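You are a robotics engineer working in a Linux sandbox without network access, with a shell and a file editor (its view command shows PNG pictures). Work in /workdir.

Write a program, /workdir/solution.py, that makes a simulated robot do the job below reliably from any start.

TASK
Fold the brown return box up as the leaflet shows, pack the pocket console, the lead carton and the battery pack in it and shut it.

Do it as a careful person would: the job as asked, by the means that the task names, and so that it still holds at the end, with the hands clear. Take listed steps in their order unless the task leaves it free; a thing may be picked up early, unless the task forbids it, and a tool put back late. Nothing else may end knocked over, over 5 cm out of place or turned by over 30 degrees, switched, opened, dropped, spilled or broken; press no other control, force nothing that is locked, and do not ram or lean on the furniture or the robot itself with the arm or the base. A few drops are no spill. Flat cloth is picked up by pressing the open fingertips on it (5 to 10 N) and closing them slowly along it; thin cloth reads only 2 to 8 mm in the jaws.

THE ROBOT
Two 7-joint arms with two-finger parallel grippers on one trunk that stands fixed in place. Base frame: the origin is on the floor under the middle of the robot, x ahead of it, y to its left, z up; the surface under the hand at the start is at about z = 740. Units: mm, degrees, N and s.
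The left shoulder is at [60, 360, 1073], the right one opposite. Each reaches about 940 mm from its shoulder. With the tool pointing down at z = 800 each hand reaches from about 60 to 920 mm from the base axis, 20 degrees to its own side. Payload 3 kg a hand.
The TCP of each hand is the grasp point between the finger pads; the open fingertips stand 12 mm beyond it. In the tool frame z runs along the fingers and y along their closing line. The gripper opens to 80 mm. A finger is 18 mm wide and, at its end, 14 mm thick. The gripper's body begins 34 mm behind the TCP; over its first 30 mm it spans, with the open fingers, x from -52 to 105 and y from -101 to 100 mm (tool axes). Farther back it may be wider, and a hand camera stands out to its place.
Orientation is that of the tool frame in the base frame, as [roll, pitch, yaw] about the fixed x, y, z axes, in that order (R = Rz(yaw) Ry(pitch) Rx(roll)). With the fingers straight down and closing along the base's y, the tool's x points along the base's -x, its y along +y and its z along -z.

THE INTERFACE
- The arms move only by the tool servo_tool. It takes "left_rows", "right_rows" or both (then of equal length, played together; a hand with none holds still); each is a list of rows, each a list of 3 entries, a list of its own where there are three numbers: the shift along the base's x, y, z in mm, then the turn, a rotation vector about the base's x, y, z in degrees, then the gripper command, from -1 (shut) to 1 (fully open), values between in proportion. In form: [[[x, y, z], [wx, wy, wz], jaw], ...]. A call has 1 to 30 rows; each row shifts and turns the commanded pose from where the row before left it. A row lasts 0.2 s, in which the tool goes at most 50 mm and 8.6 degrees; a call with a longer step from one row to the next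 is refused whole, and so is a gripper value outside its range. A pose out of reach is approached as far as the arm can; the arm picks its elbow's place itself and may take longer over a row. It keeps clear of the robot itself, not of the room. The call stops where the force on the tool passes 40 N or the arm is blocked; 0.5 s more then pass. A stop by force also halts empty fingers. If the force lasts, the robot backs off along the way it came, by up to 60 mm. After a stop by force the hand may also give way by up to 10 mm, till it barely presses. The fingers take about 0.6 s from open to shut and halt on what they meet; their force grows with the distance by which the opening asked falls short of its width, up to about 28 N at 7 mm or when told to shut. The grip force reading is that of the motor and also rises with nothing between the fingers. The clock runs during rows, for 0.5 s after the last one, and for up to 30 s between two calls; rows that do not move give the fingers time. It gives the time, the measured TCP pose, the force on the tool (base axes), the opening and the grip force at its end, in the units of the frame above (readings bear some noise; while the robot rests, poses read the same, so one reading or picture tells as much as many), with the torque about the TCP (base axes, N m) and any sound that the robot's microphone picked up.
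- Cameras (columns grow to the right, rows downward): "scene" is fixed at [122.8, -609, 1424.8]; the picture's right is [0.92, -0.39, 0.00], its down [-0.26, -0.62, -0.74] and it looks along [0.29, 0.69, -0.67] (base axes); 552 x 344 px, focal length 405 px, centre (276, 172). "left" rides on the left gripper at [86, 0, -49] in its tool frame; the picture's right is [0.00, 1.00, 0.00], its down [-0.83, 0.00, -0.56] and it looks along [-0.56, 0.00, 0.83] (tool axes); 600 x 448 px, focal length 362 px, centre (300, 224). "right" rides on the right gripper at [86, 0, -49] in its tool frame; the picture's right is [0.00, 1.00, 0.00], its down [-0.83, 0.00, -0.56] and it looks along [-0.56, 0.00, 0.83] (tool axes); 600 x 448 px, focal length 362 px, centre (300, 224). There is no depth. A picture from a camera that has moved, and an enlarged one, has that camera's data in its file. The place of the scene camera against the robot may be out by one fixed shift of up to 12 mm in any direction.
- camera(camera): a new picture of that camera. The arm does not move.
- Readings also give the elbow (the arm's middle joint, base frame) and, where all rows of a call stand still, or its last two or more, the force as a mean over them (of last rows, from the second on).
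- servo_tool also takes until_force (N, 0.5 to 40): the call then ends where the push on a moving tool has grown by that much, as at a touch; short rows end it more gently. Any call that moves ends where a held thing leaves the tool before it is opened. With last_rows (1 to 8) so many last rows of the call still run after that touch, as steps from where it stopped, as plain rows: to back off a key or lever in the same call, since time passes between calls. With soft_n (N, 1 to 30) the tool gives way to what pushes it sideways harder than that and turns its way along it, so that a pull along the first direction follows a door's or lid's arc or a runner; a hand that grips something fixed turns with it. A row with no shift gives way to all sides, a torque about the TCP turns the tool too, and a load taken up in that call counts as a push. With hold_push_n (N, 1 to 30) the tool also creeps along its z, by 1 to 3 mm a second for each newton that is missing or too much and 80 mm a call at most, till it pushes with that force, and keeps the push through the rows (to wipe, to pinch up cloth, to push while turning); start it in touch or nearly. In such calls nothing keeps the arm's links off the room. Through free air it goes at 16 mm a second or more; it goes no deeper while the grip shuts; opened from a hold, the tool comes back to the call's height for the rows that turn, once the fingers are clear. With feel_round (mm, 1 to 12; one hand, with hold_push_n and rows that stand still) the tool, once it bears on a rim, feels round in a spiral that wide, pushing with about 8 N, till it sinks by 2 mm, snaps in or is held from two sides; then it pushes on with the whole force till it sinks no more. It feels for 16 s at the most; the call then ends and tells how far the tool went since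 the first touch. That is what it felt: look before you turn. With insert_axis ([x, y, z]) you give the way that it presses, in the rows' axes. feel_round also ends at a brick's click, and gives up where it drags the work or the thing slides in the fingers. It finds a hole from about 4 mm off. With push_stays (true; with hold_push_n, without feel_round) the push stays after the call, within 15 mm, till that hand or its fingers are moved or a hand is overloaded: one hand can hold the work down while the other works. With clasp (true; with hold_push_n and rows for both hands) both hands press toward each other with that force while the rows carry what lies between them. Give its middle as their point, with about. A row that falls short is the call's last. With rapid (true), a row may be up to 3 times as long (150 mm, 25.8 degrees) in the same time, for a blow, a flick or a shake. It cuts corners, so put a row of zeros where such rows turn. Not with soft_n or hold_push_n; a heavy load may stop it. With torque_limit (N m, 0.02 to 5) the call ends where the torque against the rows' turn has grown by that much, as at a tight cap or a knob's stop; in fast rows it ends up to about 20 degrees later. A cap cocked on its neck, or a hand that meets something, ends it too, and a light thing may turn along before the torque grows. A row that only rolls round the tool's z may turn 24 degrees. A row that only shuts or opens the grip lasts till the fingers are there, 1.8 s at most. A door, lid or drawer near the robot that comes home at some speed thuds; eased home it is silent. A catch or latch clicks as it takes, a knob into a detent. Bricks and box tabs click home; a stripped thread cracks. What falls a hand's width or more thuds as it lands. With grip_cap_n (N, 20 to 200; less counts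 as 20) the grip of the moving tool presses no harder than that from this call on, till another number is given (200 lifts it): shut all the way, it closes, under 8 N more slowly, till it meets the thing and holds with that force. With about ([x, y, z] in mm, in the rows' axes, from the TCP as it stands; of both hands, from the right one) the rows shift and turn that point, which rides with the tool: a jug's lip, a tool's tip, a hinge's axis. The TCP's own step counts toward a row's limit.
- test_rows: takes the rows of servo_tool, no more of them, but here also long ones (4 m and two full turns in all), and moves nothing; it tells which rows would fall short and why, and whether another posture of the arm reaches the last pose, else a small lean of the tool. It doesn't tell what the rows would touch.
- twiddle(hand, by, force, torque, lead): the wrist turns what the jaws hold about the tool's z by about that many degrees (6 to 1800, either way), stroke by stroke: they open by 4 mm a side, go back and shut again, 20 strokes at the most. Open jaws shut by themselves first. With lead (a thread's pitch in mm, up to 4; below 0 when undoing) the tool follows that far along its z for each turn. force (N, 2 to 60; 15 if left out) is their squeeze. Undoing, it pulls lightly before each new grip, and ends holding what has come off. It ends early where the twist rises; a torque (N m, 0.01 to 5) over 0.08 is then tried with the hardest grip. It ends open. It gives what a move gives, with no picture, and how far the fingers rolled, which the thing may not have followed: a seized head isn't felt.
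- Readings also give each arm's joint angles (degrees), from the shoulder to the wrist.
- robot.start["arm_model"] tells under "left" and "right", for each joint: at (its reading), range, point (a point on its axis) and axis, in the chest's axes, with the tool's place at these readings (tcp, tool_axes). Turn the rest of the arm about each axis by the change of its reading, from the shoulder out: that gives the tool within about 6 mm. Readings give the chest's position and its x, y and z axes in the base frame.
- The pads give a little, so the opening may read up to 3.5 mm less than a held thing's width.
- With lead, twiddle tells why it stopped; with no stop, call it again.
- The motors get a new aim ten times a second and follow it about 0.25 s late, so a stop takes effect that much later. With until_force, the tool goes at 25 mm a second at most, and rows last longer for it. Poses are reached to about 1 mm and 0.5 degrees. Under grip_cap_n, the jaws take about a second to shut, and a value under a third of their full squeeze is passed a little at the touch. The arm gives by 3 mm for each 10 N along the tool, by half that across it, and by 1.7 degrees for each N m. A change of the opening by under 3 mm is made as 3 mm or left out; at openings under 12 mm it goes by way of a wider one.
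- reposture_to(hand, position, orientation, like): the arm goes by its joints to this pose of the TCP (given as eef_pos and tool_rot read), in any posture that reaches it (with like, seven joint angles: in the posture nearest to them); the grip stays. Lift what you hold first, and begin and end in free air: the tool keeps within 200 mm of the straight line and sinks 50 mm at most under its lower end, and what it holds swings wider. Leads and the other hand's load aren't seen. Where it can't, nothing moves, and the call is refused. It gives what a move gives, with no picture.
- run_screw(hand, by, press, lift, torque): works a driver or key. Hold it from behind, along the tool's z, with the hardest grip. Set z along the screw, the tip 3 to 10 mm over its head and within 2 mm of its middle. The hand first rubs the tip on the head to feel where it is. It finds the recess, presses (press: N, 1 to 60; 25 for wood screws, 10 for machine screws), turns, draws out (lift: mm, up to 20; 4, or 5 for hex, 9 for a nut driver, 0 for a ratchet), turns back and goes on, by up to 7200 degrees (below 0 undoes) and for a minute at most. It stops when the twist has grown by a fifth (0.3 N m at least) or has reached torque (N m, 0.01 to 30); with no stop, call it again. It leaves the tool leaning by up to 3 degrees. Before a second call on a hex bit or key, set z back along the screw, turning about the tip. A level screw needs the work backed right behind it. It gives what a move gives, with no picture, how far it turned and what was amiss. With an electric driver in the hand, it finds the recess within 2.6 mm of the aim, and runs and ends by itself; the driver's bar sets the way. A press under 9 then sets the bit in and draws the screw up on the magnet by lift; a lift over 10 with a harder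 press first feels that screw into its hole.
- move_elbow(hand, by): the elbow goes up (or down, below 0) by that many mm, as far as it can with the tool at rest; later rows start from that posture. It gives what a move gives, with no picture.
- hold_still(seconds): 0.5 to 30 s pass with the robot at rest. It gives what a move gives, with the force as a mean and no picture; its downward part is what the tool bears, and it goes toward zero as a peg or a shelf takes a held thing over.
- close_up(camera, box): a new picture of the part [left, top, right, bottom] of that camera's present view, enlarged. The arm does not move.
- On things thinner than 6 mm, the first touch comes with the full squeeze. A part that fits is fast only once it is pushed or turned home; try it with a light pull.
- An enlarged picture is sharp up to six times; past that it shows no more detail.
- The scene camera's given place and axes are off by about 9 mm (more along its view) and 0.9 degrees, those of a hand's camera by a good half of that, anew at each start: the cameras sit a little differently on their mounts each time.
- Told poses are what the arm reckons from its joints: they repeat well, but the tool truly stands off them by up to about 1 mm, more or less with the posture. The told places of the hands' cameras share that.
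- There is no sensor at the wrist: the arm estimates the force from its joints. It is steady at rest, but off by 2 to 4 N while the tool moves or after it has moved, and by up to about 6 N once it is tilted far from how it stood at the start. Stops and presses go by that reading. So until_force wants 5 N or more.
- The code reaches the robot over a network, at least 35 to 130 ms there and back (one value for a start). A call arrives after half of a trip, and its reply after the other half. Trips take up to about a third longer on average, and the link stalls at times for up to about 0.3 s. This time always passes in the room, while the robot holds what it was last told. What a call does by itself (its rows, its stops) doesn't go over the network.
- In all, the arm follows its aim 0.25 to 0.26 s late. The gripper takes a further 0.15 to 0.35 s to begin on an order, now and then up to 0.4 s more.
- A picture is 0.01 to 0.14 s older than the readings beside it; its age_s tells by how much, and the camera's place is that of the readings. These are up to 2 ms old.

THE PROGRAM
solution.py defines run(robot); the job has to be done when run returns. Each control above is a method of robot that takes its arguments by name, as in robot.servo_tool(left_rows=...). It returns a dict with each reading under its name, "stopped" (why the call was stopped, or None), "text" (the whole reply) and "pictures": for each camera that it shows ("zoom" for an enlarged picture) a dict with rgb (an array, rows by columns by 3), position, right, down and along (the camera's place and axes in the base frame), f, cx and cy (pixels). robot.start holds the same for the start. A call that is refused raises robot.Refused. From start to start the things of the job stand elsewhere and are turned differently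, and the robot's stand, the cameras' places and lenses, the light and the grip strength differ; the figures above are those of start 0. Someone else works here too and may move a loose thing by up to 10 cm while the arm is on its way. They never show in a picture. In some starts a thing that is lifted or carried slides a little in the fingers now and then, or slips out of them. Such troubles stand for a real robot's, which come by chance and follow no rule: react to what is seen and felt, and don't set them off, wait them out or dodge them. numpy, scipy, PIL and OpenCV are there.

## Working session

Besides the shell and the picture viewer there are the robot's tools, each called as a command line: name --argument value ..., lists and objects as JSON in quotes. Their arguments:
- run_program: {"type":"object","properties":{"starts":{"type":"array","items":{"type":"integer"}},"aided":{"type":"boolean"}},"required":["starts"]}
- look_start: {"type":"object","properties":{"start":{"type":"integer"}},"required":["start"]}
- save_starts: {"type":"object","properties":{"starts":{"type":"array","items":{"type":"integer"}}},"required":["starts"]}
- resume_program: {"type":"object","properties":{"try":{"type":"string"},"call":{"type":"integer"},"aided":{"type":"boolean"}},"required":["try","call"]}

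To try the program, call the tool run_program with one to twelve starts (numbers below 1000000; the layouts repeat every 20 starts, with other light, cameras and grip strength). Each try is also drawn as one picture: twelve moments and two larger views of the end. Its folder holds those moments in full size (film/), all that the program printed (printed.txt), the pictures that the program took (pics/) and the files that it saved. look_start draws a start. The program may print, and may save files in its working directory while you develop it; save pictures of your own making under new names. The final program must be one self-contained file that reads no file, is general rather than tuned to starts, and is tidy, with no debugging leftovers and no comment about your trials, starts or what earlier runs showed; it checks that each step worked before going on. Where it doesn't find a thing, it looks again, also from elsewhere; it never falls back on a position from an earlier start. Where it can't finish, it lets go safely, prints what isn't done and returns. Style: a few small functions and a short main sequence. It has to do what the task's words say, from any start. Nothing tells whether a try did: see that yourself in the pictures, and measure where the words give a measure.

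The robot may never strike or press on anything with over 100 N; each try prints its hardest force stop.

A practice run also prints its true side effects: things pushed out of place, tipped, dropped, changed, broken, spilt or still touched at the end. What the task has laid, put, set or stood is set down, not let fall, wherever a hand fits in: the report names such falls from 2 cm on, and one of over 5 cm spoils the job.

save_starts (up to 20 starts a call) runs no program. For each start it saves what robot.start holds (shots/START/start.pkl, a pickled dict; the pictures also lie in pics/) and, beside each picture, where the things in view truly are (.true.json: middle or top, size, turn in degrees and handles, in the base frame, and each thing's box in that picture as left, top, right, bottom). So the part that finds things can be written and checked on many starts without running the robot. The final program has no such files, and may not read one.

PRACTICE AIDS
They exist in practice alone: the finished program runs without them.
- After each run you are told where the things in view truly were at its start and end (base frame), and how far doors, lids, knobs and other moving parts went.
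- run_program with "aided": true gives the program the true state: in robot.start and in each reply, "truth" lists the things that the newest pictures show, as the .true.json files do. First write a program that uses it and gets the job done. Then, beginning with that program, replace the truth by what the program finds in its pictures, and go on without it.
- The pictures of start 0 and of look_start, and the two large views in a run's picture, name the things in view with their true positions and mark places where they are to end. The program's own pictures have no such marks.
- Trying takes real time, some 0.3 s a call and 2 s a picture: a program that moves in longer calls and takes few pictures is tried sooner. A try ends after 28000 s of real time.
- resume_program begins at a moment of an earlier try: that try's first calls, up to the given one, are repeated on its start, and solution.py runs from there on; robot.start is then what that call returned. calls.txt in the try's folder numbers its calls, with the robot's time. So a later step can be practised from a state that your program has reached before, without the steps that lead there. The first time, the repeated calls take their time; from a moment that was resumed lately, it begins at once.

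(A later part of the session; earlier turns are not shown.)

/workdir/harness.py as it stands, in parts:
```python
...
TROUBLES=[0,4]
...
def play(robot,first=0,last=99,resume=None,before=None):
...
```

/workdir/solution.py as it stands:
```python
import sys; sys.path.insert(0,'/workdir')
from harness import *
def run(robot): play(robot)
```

```bash
cd /workdir && cat src/f_packing.py src/g_main.py harness.py; cat l ll pm
```

```text
# ---------------------------------------------------------------- packing

# A thing is known by its tints, the glossy battery by its label alone. A slot is u, v and the hand's heading
# in the box. The carton is held lightly and off its middle, so that the fingers miss the ears.
Item = namedtuple("Item", "name size tints label slot off_middle squeeze")
ITEMS = [Item("pocket console", (112, 54, 18), ("purple", "grey"), None, (-39, 4, 270), 0, 200),
         Item("lead carton", (85, 42, 20), ("orange", "grey"), None, (39, 32, 180), 18, 20),
         Item("battery pack", (58, 44, 17), ("teal",), (47, 33, .2), (38, -27, 270), 0, 200)]


def holding(item, floor, heading, gap=0):
    """The pose in which the fingers are round an item whose middle lies over that point of a floor."""
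    return put(floor, tool(heading), gap, (-item.off_middle, 0, 18.5))


def item_solids(item, state, part=None):
    """The item, or a part of it that lies in the middle of its top."""
    length, width, height = part or item.size
    top = state.get("floor", 0) + item.size[2]
    return [to_base(place_of(state), block((-length / 2, length / 2), (-width / 2, width / 2), (top - height, top)))]


def locate(job, item, shot):
    """The item's place, and the height of what it lies on, if the shot shows it."""
    def solids_of(state):
        return item_solids(item, state, item.label)

    thing = ndimage.binary_fill_holes(shot.shows(*item.tints)).astype("f4")
    around = shot.shows("mat", "board", "card", "grey") * (1 - thing)
    foreign = shot.shows(*{"purple", "orange", "teal", "yellow", "red"} - {*item.tints})
    gain = shot.from_above(3 * shot.shows(item.tints[0]) + 1.5 * thing - 1 - 2 * foreign, item.size[2] + 4)
    state, score = best_match(gain, solids_of, {}, range(0, 180, 6))
    spot = to_base(place_of(state), (0, 0, 0))
    on_card = (abs(to_frame(job.arms.place, spot)[:2]) < 90).all()
    state["floor"] = 3 if on_card else 8 * (job.room_at("board", [spot]).item() < 0)
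    looks, ranges = [(cv2.blur(thing, (3, 3)), thing, around)], dict(x=10, y=10, yaw=8)
    state, support = fit([shot], looks, solids_of, settle([shot], looks, solids_of, [state], ranges), ranges)
    return state if score > .8 and support > 8 else None


def find(job, item):
    """Looks for the item on the order board, then around the box, then all over the table."""
    board = GRID.reshape(-1, 2)[job.room["board"].argmin()]
    beside = [job.arms.place[:2] + (0, y) for y in (-100, 150)]
    for spot in (board, *beside, (480, -320), (700, -250), (700, 50)):
        hand = "left" if spot[1] > 150 else "right"
        with recovering(job):
            shot, = job.shoot_from(**{hand: view(to_frame(job.arms.place, (*spot, TABLE)), tilt=20)})
            state = locate(job, item, shot)
            if state:
                return state
    raise Trouble(f"the {item.name} is not found")


def pick(job, item, state):
    """Takes the item across its width, after a last look from just above it. Gives the pose of the grasp."""
    arms, width = job.arms, item.size[1]
    for approach in range(4):
        middle = to_frame(arms.place, to_base(place_of(state), (0, 0, state["floor"])))
        heading = 135 + (state["yaw"] - arms.place[2] - 135) % 180
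        grasp = holding(item, middle, heading, width + (8 if state["floor"] == 3 else 18))
        if approach and np.linalg.norm(grasp.p[:2] - arms.at("right").p[:2]) < 10:
            break
        arms.travel(height=130, right=raised(grasp, 85))
        state = locate(job, item, job.shoot("right")) or find(job, item)
    arms.go("right", raised(grasp, 48), mm=15)
    if not arms.go("right", grasp, mm=5, until_force=9):
        raise Trouble(f"the fingers met something beside the {item.name}")
    if abs(arms.grip("right", 0, grip_cap_n=item.squeeze) - width + 1) > 4:
        raise Trouble(f"the {item.name} is not in the jaws")
    return grasp


def set_down(arms, item, pose):
    """Carries the item over a pose and lowers it. Lets go only if it has come down onto that floor."""
    arms.travel(height=84, carrying=True, right=raised(shifted(pose, gap=0), 84))
    if arms.opening("right") < item.size[1] - 8:
        raise Trouble(f"the {item.name} has slipped out")
    arms.go("right", shifted(pose, (0, 0, -2), 0), mm=5, carrying=True, until_force=8)
    if arms.at("right").p[2] > pose.p[2] + 12:
        return False
    arms.grip("right", item.size[1] + 5, grip_cap_n=200)
    arms.go("right", raised(arms.aimed("right"), 84), mm=12)
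    return True


def is_packed(job, item, shot):
    state = locate(job, item, shot)
    corners = state and to_frame(job.arms.place, item_solids(item, state)[0][0])
    return bool(state) and (abs(corners[:, :2] - (0, 7)) < (89, 69)).all()


def pack(job):
    homes = {}
    for attempt in range(9):
        shot = job.look(v=30)[0]
        missing = [item for item in ITEMS if not is_packed(job, item, shot)]
        if not missing:
            return
        item = missing[0]
        state = find(job, item)
        with recovering(job):
            grasp = pick(job, item, state)
            home = homes.setdefault(item, job.arms.world(grasp))
            poses = holding(item, (*item.slot[:2], 3), item.slot[2]), job.arms.local(home)
            if not any(set_down(job.arms, item, pose) for pose in poses):
                raise Trouble(f"there is no room for the {item.name}")
    raise Trouble("not all three things lie in the box")


# ---------------------------------------------------------------- shutting

def on_lid(back, lid, distance, roll, gap=0):
    """The left hand with the back of a fingertip on the outer face of the lid."""
    return put((-10, *along_lid(back, lid, distance) + 1.5 * unit(back + lid - 90)), tool(180, 0, roll), gap, (0, -14 - gap / 2, 12))


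def over_hinge(ajar):
    """The left hand's open fingers on the back wall and on the lid, which they keep so far ajar."""
    cos, sin = unit(ajar)
    roll = ajar + np.degrees(np.arcsin((1.5 - 1.5 * sin + 10.5 * cos) / 80))
    return put((-10, 78, 42), tool(180, 0, roll), 80, (0, 40, 12))


def in_front(v, z, lean=55, edge=9):
    """The right hand, pointing at the box, with the upper (9) or lower (-9) edge of its fingertips at (v, z)."""
    return put((10, v, z), tool(90, lean), 60, (edge, 0, 12))


def on_flap(lid, flap, distance):
    angle = 90 + lid + flap
    return in_front(*along_lid(90, lid) + distance * unit(angle) + 1.5 * unit(angle - 90))


def on_flap_edge(lid, flap, off=0):
    """The flat of the right fingertips against the flap's free edge, or so far off it."""
    return in_front(*along_lid(90, lid) + 44 * unit(90 + lid + flap) + off * unit(145), edge=-2)


def swing_lid_over(job):
    """Pushes lid and back wall up from behind, till the left hand holds the lid ajar over the box."""
    arms, back, lid = job.arms, job.box["back"], job.box["lid"]
    pin(job, "right", 10, -73, tool(90, 70), gap=60, top=54)
    stages = [(back - 4, lid, 62)] * int(back + lid < 95)
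    stages += [stage for stage in ((40, 22, 58), (52, 28, 52)) if sum(stage[:2]) > back + lid] + [(64, 36, 45)]
    first, *rest = [raised(on_lid(back, lid, 126, roll), 90) for back, lid, roll in stages]
    for R in (tool(180, 0, 30), first.R):
        arms.travel(height=230, left=Pose(first.p + (0, 50, 140), R, 0))
    arms.travel(height=0, left=shifted(first, (0, 50, 35)))
    arms.go("left", first, mm=25)
    arms.go("left", *rest, mm=8, deg=3)
    arms.go("left", *(on_lid(64, 36, distance, 45, gap) for distance, gap in ((120, 20), (112, 40), (100, 60), (85, 80), (72, 80))), mm=5)
    arms.go("left", *(on_lid(back, lid, 80, roll, 80) for back, lid, roll in (
        (78, 36, 44), (90, 38, 42), (91, 48, 38), (91, 58, 35))), over_hinge(27), mm=5, deg=3)


def tuck_flap(arms, flap):
    """Bends the flap under with the right hand and lowers the lid, so that the flap goes in behind the front wall."""
    arms.go("right", in_front(-73, 61, 70, -9), mm=4)
    arms.go("right", in_front(-130, 63, 70, -9), on_flap_edge(62, flap, 45), on_flap_edge(62, flap, 15), mm=30, deg=6)
    arms.go("right", *(on_flap_edge(*stage) for stage in np.linspace((62, flap), (64, 80), 5)), on_flap(63, 95, 32), on_flap(63, 108, 30), mm=5)
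    for lid, flap, distance in ((68, 108, 26), (73, 106, 22), (77, 103, 15)):
        arms.move(mm=4, deg=1, left=[over_hinge(90 - lid)], right=[on_flap(lid, flap, distance)])
    arms.go("right", shifted(arms.aimed("right"), (0, -15, 3)), in_front(-110, 90), mm=5)


def press_lid(arms):
    arms.go("left", *map(over_hinge, (8, 4, 1, -2)), mm=3, deg=1)
    arms.go("left", over_hinge(10), mm=4, deg=2)
    arms.go("left", *(shifted(arms.aimed("left"), by) for by in ((0, 10, 5), (0, 15, 110))), mm=10)


def lid_slope(job, shots):
    """How far the lid stands ajar: the slope at which its print looks alike in both shots."""
    def likeness(ajar):
        u, way = np.meshgrid(np.arange(-80, 80, 2.), np.arange(20, 135, 2.))
        v, z = np.moveaxis(along_lid(job.box["back"], 0, 0) + (0, 1.5) + way[..., None] * unit(180 - ajar), -1, 0)
        faces = [sample(shot.light, shot.pixels(to_base(job.arms.place, np.dstack([u, v, z])))) for shot in shots]
        return np.corrcoef([(face - cv2.blur(face, (15, 15))).ravel() for face in faces])[0, 1]

    best, ajar = max((likeness(ajar), ajar) for ajar in range(-6, 40))
    return ajar if best > .4 else 90


def shut(job):
    shapes = [{}] + [dict(back=back, lid=lid, flap=flap) for back, lid, flap in ((89, 91, 88), (52, 52, 30))]
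    ajar = 90
    for attempt in range(4):
        with recovering(job):
            if ajar > 13:
                swing_lid_over(job)
                tuck_flap(job.arms, job.box["flap"])
            else:
                job.arms.travel(height=170, left=shifted(over_hinge(16), (0, 10, 5)))
            press_lid(job.arms)
        shots = job.look("back", "lid", v=20, shapes=shapes)
        ajar = lid_slope(job, shots) if job.box["back"] > 80 else 90
        if ajar < 3:
            return
    raise Trouble("the lid does not stay shut")


# ---------------------------------------------------------------- the job

@contextmanager
def recovering(job):
    """Lets go if the attempt inside fails, so that the caller can look and try again."""
    try:
        yield
    except Trouble as trouble:
        print("Looking again:", trouble)
        let_go(job)


def let_go(job):
    """Sets down what is carried, eases the jaws open and takes the hands up and apart, the higher one first."""
    arms = job.arms
    for hand in sorted(HANDS, key=lambda hand: -arms.at(hand).p[2]):
        with suppress(Trouble):
            if arms.aim[hand].gap == 0 and arms.opening(hand) > 35:
                arms.go(hand, shifted(arms.aimed(hand), (0, 0, 15 - arms.aimed(hand).p[2])), mm=5, until_force=8)
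        with suppress(Trouble):
            if arms.opening(hand) > 1:
                arms.grip(hand, np.clip(arms.opening(hand) + 10, 40, 80))
        with suppress(Trouble):
            up = raised(shifted(arms.aimed(hand), (0, 0, 50)), 150)
            arms.go(hand, up, mm=15)
            arms.go(hand, shifted(up, (0, SIDE[hand] * 100, 30)))
        if arms.at(hand).p[2] > 140:
            arms.untwist(hand)


STEPS = [
    ("find the box", Job.survey),
    ("make room for the tray", lambda job: make_room(job, TRAY_NEEDS, slide_blank)),
    ("fold the sides up", fold_sides),
    ("fold the ears in", fold_ears),
    ("fold the front wall", fold_front_wall),
    ("make room for the lid", lambda job: make_room(job, LID_NEEDS, slide_tray)),
    ("crease the flap", fold_flap),
    ("crease the wings", fold_wings),
    ("fold the back wall", fold_back_wall),
    ("pack the console, the carton and the battery", pack),
    ("shut the lid", shut),
]


def run(robot):
    job = Job(robot)
    for number, (_, step) in enumerate(STEPS):
        try:
            step(job)
        except (Trouble, robot.Refused) as trouble:
            let_go(job)
            print(f"Stopped: {trouble}. Not done:", ", ".join(name for name, _ in STEPS[number:]))
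            return
    print("The box is folded, packed and shut.")
"""Development wrapper: logs estimates against the truth, checks clearances, saves the job for resuming."""
import json,re,sys,pickle,time,itertools,traceback,os
import numpy as np, prog
from prog import *
np.set_printoptions(precision=1,suppress=True,linewidth=200)
def log(*a):
    with open('log.txt','a') as f: print(*a,file=f)
NAMES={'left side':'near side','right side':'far side','left front ear':'near front ear','right front ear':'far front ear','left back ear':'near back ear','right back ear':'far back ear','front wall':'front','wall top':'top','inner wall':'inner','back wall':'back','lid':'lid','left lid wing':'near wing','right lid wing':'far wing','lid flap':'flap'}
ABBR={v:(''.join(w[0] for w in v.split()) if ' ' in v else v) for v in NAMES.values()}
BOXES=[((-10,10),None,(-34,12)),((-21,21),(-102,102),(-100,-34)),((-52,-21),(-18,18),(-85,-47)),((70,108),(-18,18),(-100,-52)),((-45,45),(-45,45),(-260,-100))]
def boxes(gap): return [np.array([x,y or (-gap/2-20,gap/2+20),z],float) for x,y,z in BOXES]
def cloud(gap): return np.concatenate([np.array(list(itertools.product(*[np.linspace(a,b,int((b-a)/15)+2) for a,b in B]))) for B in boxes(gap)])
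CL=cloud(40); LOW=np.concatenate([list(itertools.product(*B)) for B in boxes(0)[1:]])
def apart(a,b):
    q=(CL@a.R.T+a.p-b.p)@b.R
    return min(np.linalg.norm(np.maximum(np.maximum(B[:,0]-q,q-B[:,1]),0),axis=1).min() for B in boxes(b.gap))
class Proxy:
    def __init__(s,robot,first=0): s._r=robot; s.n=first; s.T={}; s.seen=set(); s.start=robot.start; s.Refused=robot.Refused; s.t=0; s.note(robot.start); s.job=None; s.trace=False; s.peak=0
    def note(s,r):
        if isinstance(r,dict):
            for t in r.get('truth',[]):
                old=s.T.get(t['name'])
                if old and 'centre' in t and not t['name'].startswith('brown') and 'centre' in old:
                    d=np.subtract(t['centre'],old['centre'])
                    if np.abs(d).max()>3.5 and 'plug' not in t['name'] and not(t['name'] in [i.name for i in ITEMS] and 'pack' in where() and 'pick' not in where() and 'find' not in where()): log(f' #{s.n} MOVED',t['name'][-8:],I(d))
                s.T[t['name']]=t; s.seen.add(t['name'])
            s.t=r.get('time_s',s.t)
    def __getattr__(s,name):
        f=getattr(s._r,name)
        def call(**kw):
            s.n+=1; r=f(**kw); s.note(r)
            if name=='move_elbow': r['text']=r['text'].replace('out of reach','')
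            if name!='camera' and 'left_force' in r:
                with open('joints.txt','a') as jf: print(json.dumps([s.n,name,where(),r['left_joint angles'],r['right_joint angles'],r['left_elbow'],r['right_elbow']]),file=jf)
                s.peak=max(s.peak,*(np.linalg.norm(r[h+'_force']) for h in HANDS))
                if r.get('stopped') or 'out of reach' in r['text'] or r.get('heard'):
                    txt=' '.join(l for l in r['text'].split('\n') if 'out of reach' in l or not l.startswith(('left','right','chest','time_s','stops so far')))
                    for x,y in ((r'stopped in row \d+ \((.)\w+ hand\): ',r'\1:'),(r'the force on the tool passed its limit at (\d+) N \(.*?\)',r'JOLT\1'),(r'; the commanded pose.*',''),('the held thing left the tool','left-tool'),('the force on the tool changed by as much as was asked','touch'),(r' hand out of reach, approached as far as the arm can: rows? [-\d, ]*',' SHORT ')): txt=re.sub(x,y,txt)
                    if 'touch' not in txt and 'click, click' not in txt and not('left-tool' in txt and 'seat_tabs' in where()) and not('left-tool' in txt and 'roll_strip' in where()): log(f' #{s.n}',txt[:130],where())
                    if 'out of reach' in r['text'] or 'leant' in r['text']: log(' J',I(r['left_joint angles']),I(r['right_joint angles']),'E',I(r['left_elbow']),I(r['right_elbow']),'P',I(r['left_eef_pos']),I(r['right_eef_pos']))
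            return r
        return call
def where(): return '<'+'/'.join(f'{f.name}:{f.lineno}' for f in traceback.extract_stack() if f.filename.endswith('prog.py') and f.name not in('move','go','press','grip','trim','run','<lambda>','travel','shoot_from','recovering','stand_up') and not f.name.startswith('fold_') or f.name in('fold_ear','fold_back_wall','fold_flap'))+'>'
LAST={}; LASTP=np.zeros(3); CLOSE=[-1]
def angles(P,est=None,changed=False):
    out=[]
    for k,v in NAMES.items():
        t=P.T.get('brown return box '+k); seen='brown return box '+k in P.seen
        e=est.get(v,0) if est else 0
        if seen:
            same=abs(LAST.get(k,0)-t['now'])<2
            if same and (changed or (est and (abs(e-t['now'])<7 or ' ear' in v or v in('top','inner')))): continue
            LAST[k]=t['now']
        if seen and (changed or abs(t['now'])>1.5 or abs(e)>1.5) and not(' ear' in v and est and (t['now']<5 or 78<t['now']<92)): out.append(f"{ABBR[v]}={t['now']:.0f}"+(f"({e:.0f})" if est and abs(e-t['now'])>3.5 else ''))
    return ' '.join(out)
def I(x): return '('+','.join(f'{v:.0f}' for v in x)+')'
def peek(job,tag,cam='scene'):
    P=job.robot; P.seen=set(); P.camera(camera=cam); a=job.arms; b=P.T.get('brown return box')
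    log(f'#{P.n} {tag}',*[f'{h[0]}:{I(a.at(h).p)} F{I(a.force(h))} o{a.opening(h):.0f}' for h in HANDS if a.at(h).p[2]<228],angles(P,None,True),b and I(to_frame(a.place,b['centre'])[:2]))
_rows=Arms.rows
def rows(self,hand,poses):
    self.pending=getattr(self,'pending',{}); self.pending[hand]=[self.aim[hand]]+list(poses); return _rows(self,hand,poses)
Arms.rows=rows
_note=Arms.note
def note(self,reply):
    pend=getattr(self,'pending',{}); self.pending={}
    if pend:
        n=len(next(iter(pend.values()))); L,R=[pend.get(h,[self.aim[h]]*n) for h in HANDS]
        d=min((apart(l,r) for l,r in list(zip(L,R))[::-2] if np.linalg.norm(l.p-r.p)<330),default=99)
        z=min((LOW@p.R.T+p.p)[:,2].min()-TABLE for ps in pend.values() for p in ps)
        if d<CLOSE[0] or z<5: log(f'  #{self.robot.n} CLOSE hands {d:.0f} table {z:.0f}',where())
    _note(self,reply)
Arms.note=note
_look=Job.look
def report(job,tag):
    P=job.robot; b=P.T.get('brown return box')
    e=(place_of(job.box)-[*b['centre'][:2],b['yaw']]) if b else [0]; e=f' err{e}' if np.abs(e).max()>3.2 else ''
    pl=place_of(job.box); moved=np.abs(pl-LASTP).max()>8; LASTP[:]=pl
    log(f'#{P.n}'+(f' {I(pl)}' if moved else '')+e+(f' F{P.peak:.0f}' if P.peak>31 else ''),angles(P,job.box) if b else {ABBR[k]:round(v) for k,v in job.box.items() if k in ABBR}); P.peak=0
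    if JLOG[0]: log('   J',I(job.arms.now['left_joint angles']),I(job.arms.now['right_joint angles']))
JLOG=[0]
def look(job,*a,**k):
    job.robot.seen=set()
    try: return _look(job,*a,**k)
    finally: report(job,' look')
Job.look=look
TROUBLES=[0,4]
def _print(*a):
    log('PRINT',' '.join(map(str,a))[:90]); TROUBLES[0]+=1
    if TROUBLES[0]>=TROUBLES[1]: raise SystemExit
prog.print=_print
def watch(*names,cam='scene'):
    """peek after these functions of the program"""
    for name in names:
        def wrap(f,name=name):
            def g(*a,**k):
                r=f(*a,**k); peek(JOB[0],name+(f' -> {r}' if r is not None else ''),cam); return r
            return g
        setattr(prog,name,wrap(getattr(prog,name)))
JOB=[None]
def play(robot,first=0,last=99,resume=None,before=None):
    P=Proxy(robot); job=None
    if resume:
        saved=pickle.load(open(f'/workdir/runs/{resume}/job{first}.pkl','rb')); P.n=saved.pop('n'); aim=saved.pop('aim'); P.start={**saved.pop('start'),**P.start}
        job=Job(P); job.__dict__.update(saved); job.arms.wait(.5); job.arms.aim=aim; job.arms.place=place_of(job.box)
    else: job=Job(P)
    JOB[0]=job
    if before: before(job)
    for k,(name,step) in list(enumerate(STEPS))[first:last]:
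        pickle.dump({**{a:b for a,b in job.__dict__.items() if a not in('robot','arms')},'n':P.n,'aim':job.arms.aim,'start':{a:b for a,b in P.start.items() if a not in('pictures','truth')}},open(f'job{k}.pkl','wb'))
        log(f'== {k} {name} from call {P.n}')
        try: step(job)
        except (Trouble,robot.Refused) as e: log('FAILED',e); return job
        except SystemExit: peek(job,'gave up'); return job
        if k==0: report(job,'survey')
    k=min(last,len(STEPS)); pickle.dump({**{a:b for a,b in job.__dict__.items() if a not in('robot','arms')},'n':P.n,'aim':job.arms.aim,'start':{a:b for a,b in P.start.items() if a not in('pictures','truth')}},open(f'job{k}.pkl','wb'))
    log(f'== {k} end at call {P.n}'); return job

def trace(*names,cam='scene'):
    """peek after every arm call made directly by these functions"""
    for m in ('go','move','grip','wait','travel'):
        def wrap(f,m=m):
            def g(self,*a,**k):
                r=f(self,*a,**k); fr=sys._getframe(1)
                if fr.f_code.co_name in names: peek(JOB[0],f'{fr.f_code.co_name}:{fr.f_lineno}',cam)
                return r
            return g
        setattr(Arms,m,wrap(getattr(Arms,m)))

def fine(job,tag,*keys):
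    P=job.robot; P.seen=set(); P.camera(camera='scene'); a=job.arms; inv={v:k for k,v in NAMES.items()}
    log(tag,'r',a.at('right').p,I(a.force('right')),a.opening('right'),a.now['right_finger_force'],[P.T['brown return box '+inv[k]]['now'] if 'brown return box '+inv[k] in P.seen else None for k in keys])

_trim=Arms.trim
def trim(self,carrying=False,**goals):
    if TRIM[0]: log(f'  #{self.robot.n} trim',*[f'{h[0]}{self.at(h).p-g.p} {np.linalg.norm(turn_between(g.R,self.at(h).R)):.1f}' for h,g in goals.items()])
    _trim(self,carrying,**goals)
Arms.trim=trim; TRIM=[0]

_locate=prog.locate
def locate(job,item,shot):
    st=_locate(job,item,shot); t=job.robot.T.get(item.name)
    if LOCATE[0] or not st and shot.picture['position'][2]<TABLE+200:
        log(f'  #{job.robot.n} locate {item.name[:7]}',st and (I(to_frame(job.arms.place,to_base(place_of(st),(0,0,0)))[:2]),round(st['yaw']-job.arms.place[2]),st['floor']),
            st and t and np.array([st['x']-t['centre'][0],st['y']-t['centre'][1],wrap(st['yaw']-t['yaw'],180)]))
    return st
prog.locate=locate; LOCATE=[0]

def snap(job,k):
    P=job.robot
    pickle.dump({**{a:b for a,b in job.__dict__.items() if a not in('robot','arms')},'n':P.n,'aim':job.arms.aim,'start':{a:b for a,b in P.start.items() if a not in('pictures','truth')}},open(f'job{k}.pkl','wb'))
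    log('snap',k,'at',P.n)
#!/bin/bash
d=$(ls -d /workdir/runs/* | tail -1); echo $d; cut -c1-${1:-220} $d/log.txt | head -${2:-60}
#!/bin/bash
# logs of the newest batch, one line a step
n=$(ls /workdir/runs | tail -1 | cut -d_ -f1)
for d in $(ls -d /workdir/runs/* | tail -${1:-1}); do echo "#### $(basename $d)"; sed 's/ look / /; s/^== \([0-9]*\) .* call /\n=\1 @/' $d/log.txt | cut -c1-${2:-170} | tr '\n' '|' | sed 's/||/\n/g'; echo; grep -A12 Traceback $d/printed.txt | tail -6; done
#!/bin/bash
# montage of the last N pictures of the newest run
d=$(ls -d /workdir/runs/* | tail -1); python3 /workdir/tmp/mont.py /workdir/tmp/m.png ${2:-2} ${3:-1} $(ls $d/pics/*.png | tail -${1:-4})
```

```bash
cd /workdir && cp solution.py tmp/wrapper.py && cp prog.py solution.py && nproc
```

```text
2
```

run_program --starts '[37,38,39,21]'

```text
start 37: the program ran to its end; ended at 1143 s after 570 calls; force stops 3, the hardest at 40 N; side effects: none; picture: runs/106_start37/film.png
truly, at the start (base frame, mm): brown return box middle [473.0, 99.0, 741.0], turned 9.0 degrees; pocket console middle [501.0, -320.0, 757.0], turned 56.0 degrees; brown return box inside top [473.0, 100.0, 743.0], turned 9.0 degrees; lead carton middle [430.0, -266.0, 758.0], turned 49.0 degrees; battery pack middle [362.0, -215.0, 756.0], turned 59.0 degrees; order board middle [438.0, -272.0, 744.0], turned 53.0 degrees; brown return box right side middle [594.0, 117.0, 741.0], turned to 0.0 degrees (shut 90.0, open 0.0); box leaflet middle [750.0, 180.0, 873.0], turned -73.0 degrees; brown return box front wall middle [488.0, -2.0, 741.0], turned to -0.0 degrees (shut 90.0, open 0.0); brown return box right front ear middle [609.0, 16.0, 741.0], turned to -0.0 degrees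 (shut 90.0, open 0.0); brown return box back wall middle [457.0, 200.0, 741.0], turned to -0.0 degrees (shut 90.0, open 0.0); brown return box right back ear middle [578.0, 218.0, 741.0], turned to 0.0 degrees (shut 90.0, open 0.0); brown return box wall top middle [492.0, -31.0, 741.0], turned to -0.0 degrees (shut 90.0, open 0.0); red power lead middle [577.0, -574.0, 743.0]; brown return box inner wall middle [497.0, -59.0, 741.0], turned to -0.0 degrees (shut 90.0, open 0.0); brown return box left side middle [352.0, 80.0, 741.0], turned to 0.0 degrees (shut 90.0, open 0.0)
truly, at the end (base frame, mm): brown return box middle [434.0, 41.0, 741.0], turned 5.0 degrees; brown return box inside top [433.0, 43.0, 743.0], turned 5.0 degrees; brown return box wall top middle [439.0, -32.0, 792.0], turned to 92.1 degrees (shut 90.0, open 0.0); brown return box lid middle [433.0, 48.0, 791.0], turned to 93.7 degrees (shut 90.0, open 0.0); brown return box front wall middle [440.0, -36.0, 767.0], turned to 89.4 degrees (shut 90.0, open 0.0); order board middle [438.0, -272.0, 744.0], turned 53.0 degrees; brown return box inner wall middle [439.0, -28.0, 767.0], turned to 87.1 degrees (shut 90.0, open 0.0); brown return box lid flap middle [439.0, -24.0, 768.0], turned to 86.0 degrees (shut 90.0, open 0.0); brown return box back wall middle [427.0, 118.0, 767.0], turned to 87.6 degrees (shut 90.0, open 0.0); brown return box left lid wing middle [342.0, 38.0, 771.0], turned to 91.4 degrees (shut 90.0, open 0.0); brown return box right lid wing middle [525.0, 53.0, 771.0], turned to 90.2 degrees (shut 90.0, open 0.0); brown return box left side middle [337.0, 33.0, 767.0], turned to 89.5 degrees (shut 90.0, open 0.0); brown return box right side middle [530.0, 49.0, 767.0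], turned to 89.5 degrees (shut 90.0, open 0.0); box leaflet middle [773.0, 183.0, 873.0], turned -77.0 degrees
truly, parts that move: brown return box right side turns from 90 (shut) to 0 (open) degrees: 0 at the start, 0 to 154.3 on the way, 89.5 at the end; brown return box front wall turns from 90 (shut) to 0 (open) degrees: -0 at the start, -0.8 to 90.5 on the way, 89.4 at the end; brown return box right front ear turns from 90 (shut) to 0 (open) degrees: -0 at the start, -57.4 to 144.6 on the way, 89.6 at the end; brown return box back wall turns from 90 (shut) to 0 (open) degrees: -0 at the start, -1.3 to 90.5 on the way, 87.6 at the end; brown return box right back ear turns from 90 (shut) to 0 (open) degrees: 0 at the start, -55 to 144.7 on the way, 89.4 at the end; brown return box wall top turns from 90 (shut) to 0 (open) degrees: -0 at the start, -0.1 to 93.9 on the way, 92.1 at the end; brown return box inner wall turns from 90 (shut) to 0 (open) degrees: -0 at the start, -0 to 104.9 on the way, 87.1 at the end; brown return box left side turns from 90 (shut) to 0 (open) degrees: 0 at the start, 0 to 148.1 on the way, 89.5 at the end
Looking again: a move was stopped: stopped in row 5 (left hand): the arm was blocked (arm near the other arm); the commanded pose is now the measured one
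Looking again: a move was stopped: stopped in row 4 (left hand): the arm was blocked (hand on something outside); the commanded pose is now the measured one
Looking again: a move was stopped: stopped in row 4 (left hand): the arm was blocked (hand on something outside); the commanded pose is now the measured one
Looking again: a move was stopped: stopped in row 5 (left hand): the force on the tool passed its limit at 40 N (the readings are from after the stop); the commanded pose is now the measured one
Looking again: a move was stopped: stopped in row 5 (left hand): the force on the tool passed its limit at 40 N (the readings are from after the stop); the commanded pose is now the measured one
The box is folded, packed and shut.

start 38: the program ran to its end; ended at 932 s after 453 calls; force stops 0; side effects: none; picture: runs/106_start38/film.png
truly, at the start (base frame, mm): brown return box middle [536.0, 205.0, 741.0], turned 4.0 degrees; pocket console middle [670.0, -245.0, 757.0], turned 60.0 degrees; brown return box inside top [536.0, 207.0, 743.0], turned 4.0 degrees; lead carton middle [594.0, -196.0, 758.0], turned 53.0 degrees; battery pack middle [523.0, -150.0, 756.0], turned 63.0 degrees; order board middle [603.0, -202.0, 744.0], turned 57.0 degrees; brown return box right back ear middle [650.0, 316.0, 741.0], turned to 0.0 degrees (shut 90.0, open 0.0); brown return box back wall middle [528.0, 307.0, 741.0], turned to -0.0 degrees (shut 90.0, open 0.0); brown return box right side middle [658.0, 214.0, 741.0], turned to 0.0 degrees (shut 90.0, open 0.0); brown return box right lid wing middle [632.0, 415.0, 741.0], turned to 0.0 degrees (shut 90.0, open 0.0); brown return box lid middle [521.0, 404.0, 741.0], turned to 0.0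 degrees (shut 90.0, open 0.0); brown return box right front ear middle [665.0, 112.0, 741.0], turned to -0.0 degrees (shut 90.0, open 0.0); brown return box left back ear middle [407.0, 298.0, 741.0], turned to 0.0 degrees (shut 90.0, open 0.0); brown return box front wall middle [543.0, 103.0, 741.0], turned to -0.0 degrees (shut 90.0, open 0.0); brown return box lid flap middle [514.0, 496.0, 741.0], turned to 0.0 degrees (shut 90.0, open 0.0); brown return box left lid wing middle [410.0, 399.0, 741.0], turned to 0.0 degrees (shut 90.0, open 0.0)
truly, at the end (base frame, mm): brown return box wall top middle [532.0, 46.0, 793.0], turned to 88.4 degrees (shut 90.0, open 0.0); brown return box lid middle [524.0, 126.0, 792.0], turned to 92.8 degrees (shut 90.0, open 0.0); brown return box front wall middle [532.0, 43.0, 767.0], turned to 89.4 degrees (shut 90.0, open 0.0); brown return box inner wall middle [532.0, 50.0, 768.0], turned to 90.8 degrees (shut 90.0, open 0.0); brown return box lid flap middle [531.0, 54.0, 770.0], turned to 86.9 degrees (shut 90.0, open 0.0); order board middle [603.0, -202.0, 744.0], turned 57.0 degrees; brown return box back wall middle [518.0, 197.0, 767.0], turned to 87.5 degrees (shut 90.0, open 0.0); brown return box left lid wing middle [434.0, 115.0, 772.0], turned to 91.4 degrees (shut 90.0, open 0.0); brown return box right lid wing middle [616.0, 132.0, 772.0], turned to 90.0 degrees (shut 90.0, open 0.0); brown return box left side middle [429.0, 110.0, 767.0], turned to 89.3 degrees (shut 90.0, open 0.0); brown return box right side middle [622.0, 128.0, 767.0], turned to 89.3 degrees (shut 90.0, open 0.0)
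truly, parts that move: brown return box right back ear turns from 90 (shut) to 0 (open) degrees: 0 at the start, -55.4 to 144.7 on the way, 89.5 at the end; brown return box back wall turns from 90 (shut) to 0 (open) degrees: -0 at the start, -2 to 90.5 on the way, 87.5 at the end; brown return box right side turns from 90 (shut) to 0 (open) degrees: 0 at the start, 0 to 153.9 on the way, 89.3 at the end; brown return box right lid wing turns from 90 (shut) to 0 (open) degrees: 0 at the start, 0 to 157.7 on the way, 90 at the end; brown return box lid turns from 90 (shut) to 0 (open) degrees: 0 at the start, -0.2 to 92.8 on the way, 92.8 at the end; brown return box right front ear turns from 90 (shut) to 0 (open) degrees: -0 at the start, -55.7 to 144.7 on the way, 89.6 at the end; brown return box left back ear turns from 90 (shut) to 0 (open) degrees: 0 at the start, -23 to 145.4 on the way, 89.4 at the end; brown return box front wall turns from 90 (shut) to 0 (open) degrees: -0 at the start, -0.3 to 90.6 on the way, 89.4 at the end
The box is folded, packed and shut.

start 39: the program ran to its end; ended at 988 s after 492 calls; force stops 0; side effects: none; picture: runs/106_start39/film.png
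truly, at the start (base frame, mm): brown return box middle [512.0, 194.0, 741.0], turned -27.0 degrees; pocket console middle [424.0, -169.0, 757.0], turned -64.0 degrees; brown return box inside top [513.0, 196.0, 743.0], turned -27.0 degrees; lead carton middle [507.0, -133.0, 758.0], turned -71.0 degrees; battery pack middle [585.0, -99.0, 756.0], turned -61.0 degrees; brown return box right back ear middle [667.0, 231.0, 741.0], turned to 0.0 degrees (shut 90.0, open 0.0); brown return box back wall middle [558.0, 286.0, 741.0], turned to -0.0 degrees (shut 90.0, open 0.0); brown return box right lid wing middle [702.0, 326.0, 741.0], turned to 0.0 degrees (shut 90.0, open 0.0); brown return box right side middle [622.0, 140.0, 741.0], turned to 0.0 degrees (shut 90.0, open 0.0); brown return box lid middle [601.0, 373.0, 741.0], turned to 0.0 degrees (shut 90.0, open 0.0); order board middle [497.0, -137.0, 744.0], turned -67.0 degrees; yellow cloth middle [799.0, -263.0, 766.0], its own corners [[800.0, -281.0, 741.0], [791.0, -158.0, 741.0], [777.0, -343.0, 755.0], [820.0, -377.0, 741.0]], 20% lying open; brown return box lid flap middle [643.0, 455.0, 741.0], turned to 0.0 degrees (shut 90.0, open 0.0); brown return box left back ear middle [449.0, 340.0, 741.0], turned to 0.0 degrees (shut 90.0, open 0.0); box leaflet middle [885.0, 104.0, 873.0], turned -92.0 degrees; brown return box left lid wing middle [503.0, 425.0, 741.0], turned to 0.0 degrees (shut 90.0, open 0.0)
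truly, at the end (base frame, mm): brown return box middle [488.0, 143.0, 741.0], turned 5.0 degrees; brown return box inside top [488.0, 144.0, 743.0], turned 5.0 degrees; brown return box wall top middle [495.0, 69.0, 793.0], turned to 89.6 degrees (shut 90.0, open 0.0); brown return box lid middle [487.0, 150.0, 790.0], turned to 94.0 degrees (shut 90.0, open 0.0); order board middle [498.0, -137.0, 744.0], turned -67.0 degrees; brown return box front wall middle [495.0, 66.0, 767.0], turned to 89.4 degrees (shut 90.0, open 0.0); brown return box inner wall middle [495.0, 73.0, 767.0], turned to 89.6 degrees (shut 90.0, open 0.0); brown return box lid flap middle [494.0, 78.0, 767.0], turned to 85.7 degrees (shut 90.0, open 0.0); brown return box back wall middle [481.0, 220.0, 767.0], turned to 87.7 degrees (shut 90.0, open 0.0); brown return box left lid wing middle [396.0, 138.0, 771.0], turned to 91.1 degrees (shut 90.0, open 0.0); brown return box right lid wing middle [579.0, 156.0, 771.0], turned to 90.0 degrees (shut 90.0, open 0.0); brown return box left side middle [392.0, 133.0, 767.0], turned to 89.5 degrees (shut 90.0, open 0.0); brown return box right side middle [584.0, 152.0, 767.0], turned to 89.5 degrees (shut 90.0, open 0.0); yellow cloth middle [799.0, -263.0, 766.0], its own corners [[800.0, -281.0, 741.0], [791.0, -158.0, 741.0], [777.0, -343.0, 755.0], [820.0, -377.0, 741.0]], 20% lying open; box leaflet middle [885.0, 104.0, 873.0], turned -92.0 degrees
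truly, parts that move: brown return box right back ear turns from 90 (shut) to 0 (open) degrees: 0 at the start, -55.5 to 144.2 on the way, 89.6 at the end; brown return box back wall turns from 90 (shut) to 0 (open) degrees: -0 at the start, -2 to 90.5 on the way, 87.7 at the end; brown return box right lid wing turns from 90 (shut) to 0 (open) degrees: 0 at the start, 0 to 156 on the way, 90 at the end; brown return box right side turns from 90 (shut) to 0 (open) degrees: 0 at the start, 0 to 154.3 on the way, 89.5 at the end; brown return box lid turns from 90 (shut) to 0 (open) degrees: 0 at the start, -0.1 to 94 on the way, 94 at the end; brown return box lid flap turns from 90 (shut) to 0 (open) degrees: 0 at the start, 0 to 114.2 on the way, 85.7 at the end; brown return box left back ear turns from 90 (shut) to 0 (open) degrees: 0 at the start, -26 to 145.3 on the way, 89.4 at the end; brown return box left lid wing turns from 90 (shut) to 0 (open) degrees: 0 at the start, 0 to 155.9 on the way, 91.1 at the end
Looking again: the right hand fell short
Looking again: the right hand fell short
The box is folded, packed and shut.

start 21: the program ran to its end; ended at 953 s after 483 calls; force stops 0; side effects: none; picture: runs/106_start21/film.png
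truly, at the start (base frame, mm): brown return box middle [436.0, 37.0, 741.0], turned 3.0 degrees; pocket console middle [572.0, -422.0, 757.0], turned -9.0 degrees; brown return box inside top [436.0, 38.0, 743.0], turned 3.0 degrees; lead carton middle [591.0, -334.0, 758.0], turned -16.0 degrees; battery pack middle [608.0, -250.0, 756.0], turned -6.0 degrees; brown return box back wall middle [431.0, 139.0, 741.0], turned to -0.0 degrees (shut 90.0, open 0.0); brown return box right side middle [558.0, 43.0, 741.0], turned to 0.0 degrees (shut 90.0, open 0.0); brown return box right back ear middle [553.0, 145.0, 741.0], turned to 0.0 degrees (shut 90.0, open 0.0); brown return box front wall middle [441.0, -66.0, 741.0], turned to -0.0 degrees (shut 90.0, open 0.0); brown return box lid middle [426.0, 236.0, 741.0], turned to 0.0 degrees (shut 90.0, open 0.0); brown return box right front ear middle [563.0, -59.0, 741.0], turned to -0.0 degrees (shut 90.0, open 0.0); brown return box left side middle [314.0, 30.0, 741.0], turned to -0.0 degrees (shut 90.0, open 0.0); brown return box right lid wing middle [537.0, 245.0, 741.0], turned to 0.0 degrees (shut 90.0, open 0.0); brown return box left back ear middle [309.0, 132.0, 741.0], turned to 0.0 degrees (shut 90.0, open 0.0); brown return box wall top middle [443.0, -94.0, 741.0], turned to -0.0 degrees (shut 90.0, open 0.0); order board middle [588.0, -343.0, 744.0], turned -12.0 degrees
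truly, at the end (base frame, mm): brown return box middle [488.0, 29.0, 741.0], turned 5.0 degrees; brown return box wall top middle [494.0, -44.0, 792.0], turned to 90.9 degrees (shut 90.0, open 0.0); brown return box lid middle [487.0, 36.0, 792.0], turned to 93.2 degrees (shut 90.0, open 0.0); brown return box front wall middle [494.0, -48.0, 767.0], turned to 89.4 degrees (shut 90.0, open 0.0); brown return box inner wall middle [493.0, -40.0, 767.0], turned to 88.4 degrees (shut 90.0, open 0.0); brown return box lid flap middle [493.0, -36.0, 770.0], turned to 86.6 degrees (shut 90.0, open 0.0); brown return box back wall middle [481.0, 106.0, 767.0], turned to 87.6 degrees (shut 90.0, open 0.0); brown return box left lid wing middle [396.0, 26.0, 772.0], turned to 90.6 degrees (shut 90.0, open 0.0); brown return box left side middle [391.0, 21.0, 767.0], turned to 89.4 degrees (shut 90.0, open 0.0); brown return box right side middle [584.0, 37.0, 767.0], turned to 89.4 degrees (shut 90.0, open 0.0); order board middle [589.0, -343.0, 744.0], turned -12.0 degrees; box leaflet middle [869.0, -23.0, 873.0], turned -72.0 degrees; yellow cloth middle [799.0, -413.0, 766.0], its own corners [[800.0, -431.0, 741.0], [791.0, -308.0, 741.0], [777.0, -493.0, 755.0], [820.0, -527.0, 741.0]], 20% lying open
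truly, parts that move: brown return box back wall turns from 90 (shut) to 0 (open) degrees: -0 at the start, -1.3 to 90.5 on the way, 87.6 at the end; brown return box right side turns from 90 (shut) to 0 (open) degrees: 0 at the start, 0 to 154.7 on the way, 89.4 at the end; brown return box right back ear turns from 90 (shut) to 0 (open) degrees: 0 at the start, -55.7 to 145.1 on the way, 89.4 at the end; brown return box front wall turns from 90 (shut) to 0 (open) degrees: -0 at the start, -0.4 to 90.6 on the way, 89.4 at the end; brown return box lid turns from 90 (shut) to 0 (open) degrees: 0 at the start, -0.3 to 93.2 on the way, 93.2 at the end; brown return box right front ear turns from 90 (shut) to 0 (open) degrees: -0 at the start, -58.8 to 144.4 on the way, 89.6 at the end; brown return box left side turns from 90 (shut) to 0 (open) degrees: -0 at the start, -0 to 148.5 on the way, 89.4 at the end; brown return box right lid wing turns from 90 (shut) to 0 (open) degrees: 0 at the start, 0 to 158.2 on the way, 90.2 at the end
Looking again: a move was stopped: stopped in row 4 (right hand): the held thing left the tool; the commanded pose is now the measured one
Looking again: a move was stopped: stopped in row 5 (right hand): the held thing left the tool; the commanded pose is now the measured one
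The box is folded, packed and shut.
```

View /workdir/runs/106_start37/film.png

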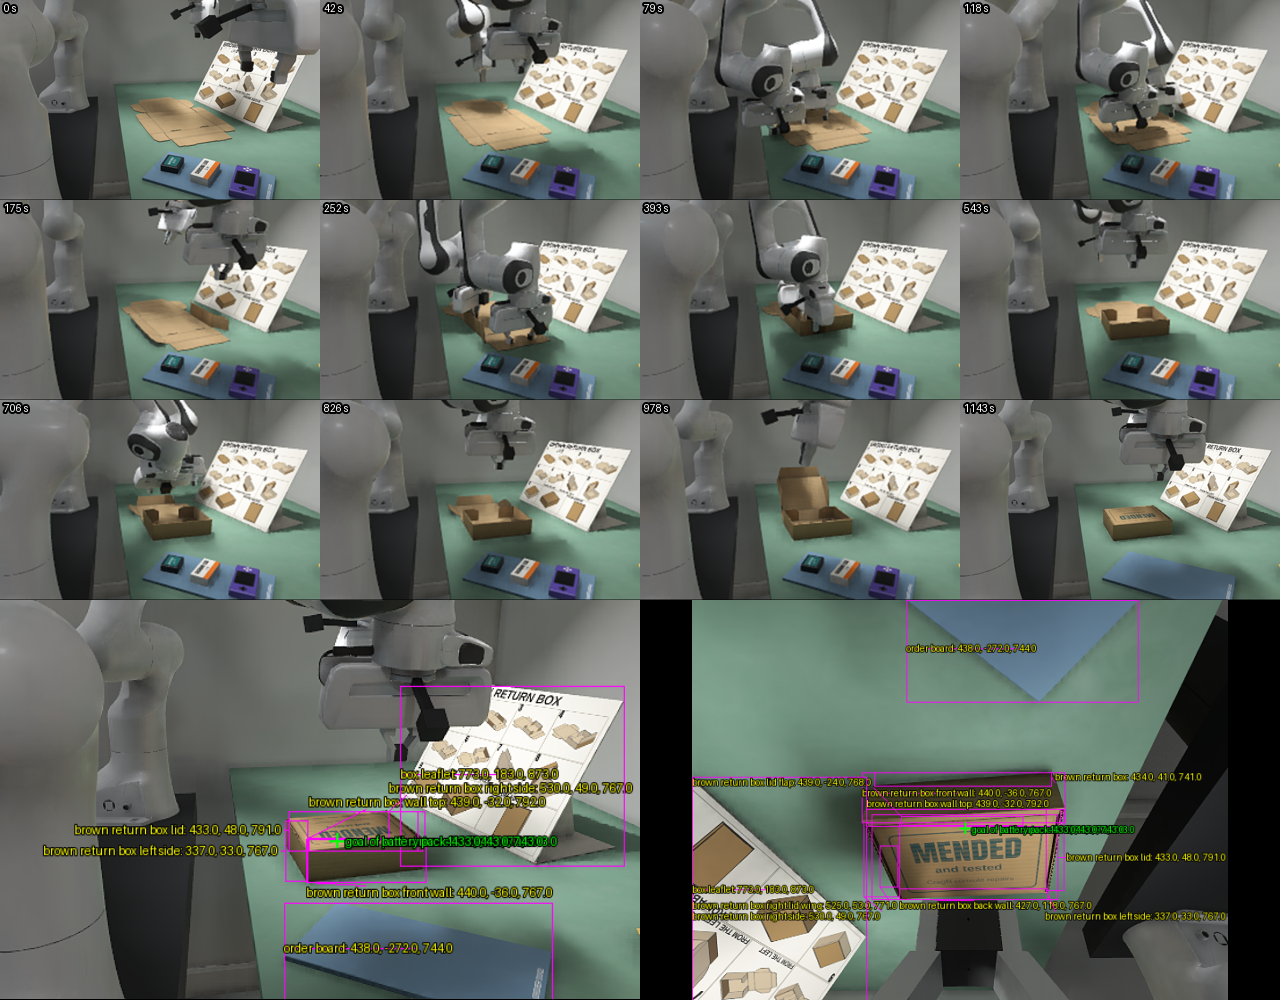

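```bash
cd /workdir && ls runs/106_start37 runs/106_start37/film | head -40; grep -n -i "stop\|blocked" runs/106_start37/calls.txt | head -20; head -5 runs/106_start37/calls.txt; cmp prog.py solution.py
```

```text
runs/106_start37:
calls.txt
film
film.png
pics
printed.txt
solution.py

runs/106_start37/film:
00_0s.png
01_42s.png
02_79s.png
03_118s.png
04_175s.png
05_252s.png
06_393s.png
07_543s.png
08_706s.png
09_826s.png
10_978s.png
11_1143s.png
1 2.1 s servo_tool
2 4.3 s servo_tool
3 4.3 s camera
4 4.6 s camera
5 6.3 s servo_tool
```

```bash
cd /workdir && cp prog.py tmp/good_106.py && cat > solution.py <<'E'
import sys; sys.path.insert(0,'/workdir')
from harness import *
def run(robot):
    TROUBLES[1]=9
    play(robot)
E
```

```text
(no output)
```

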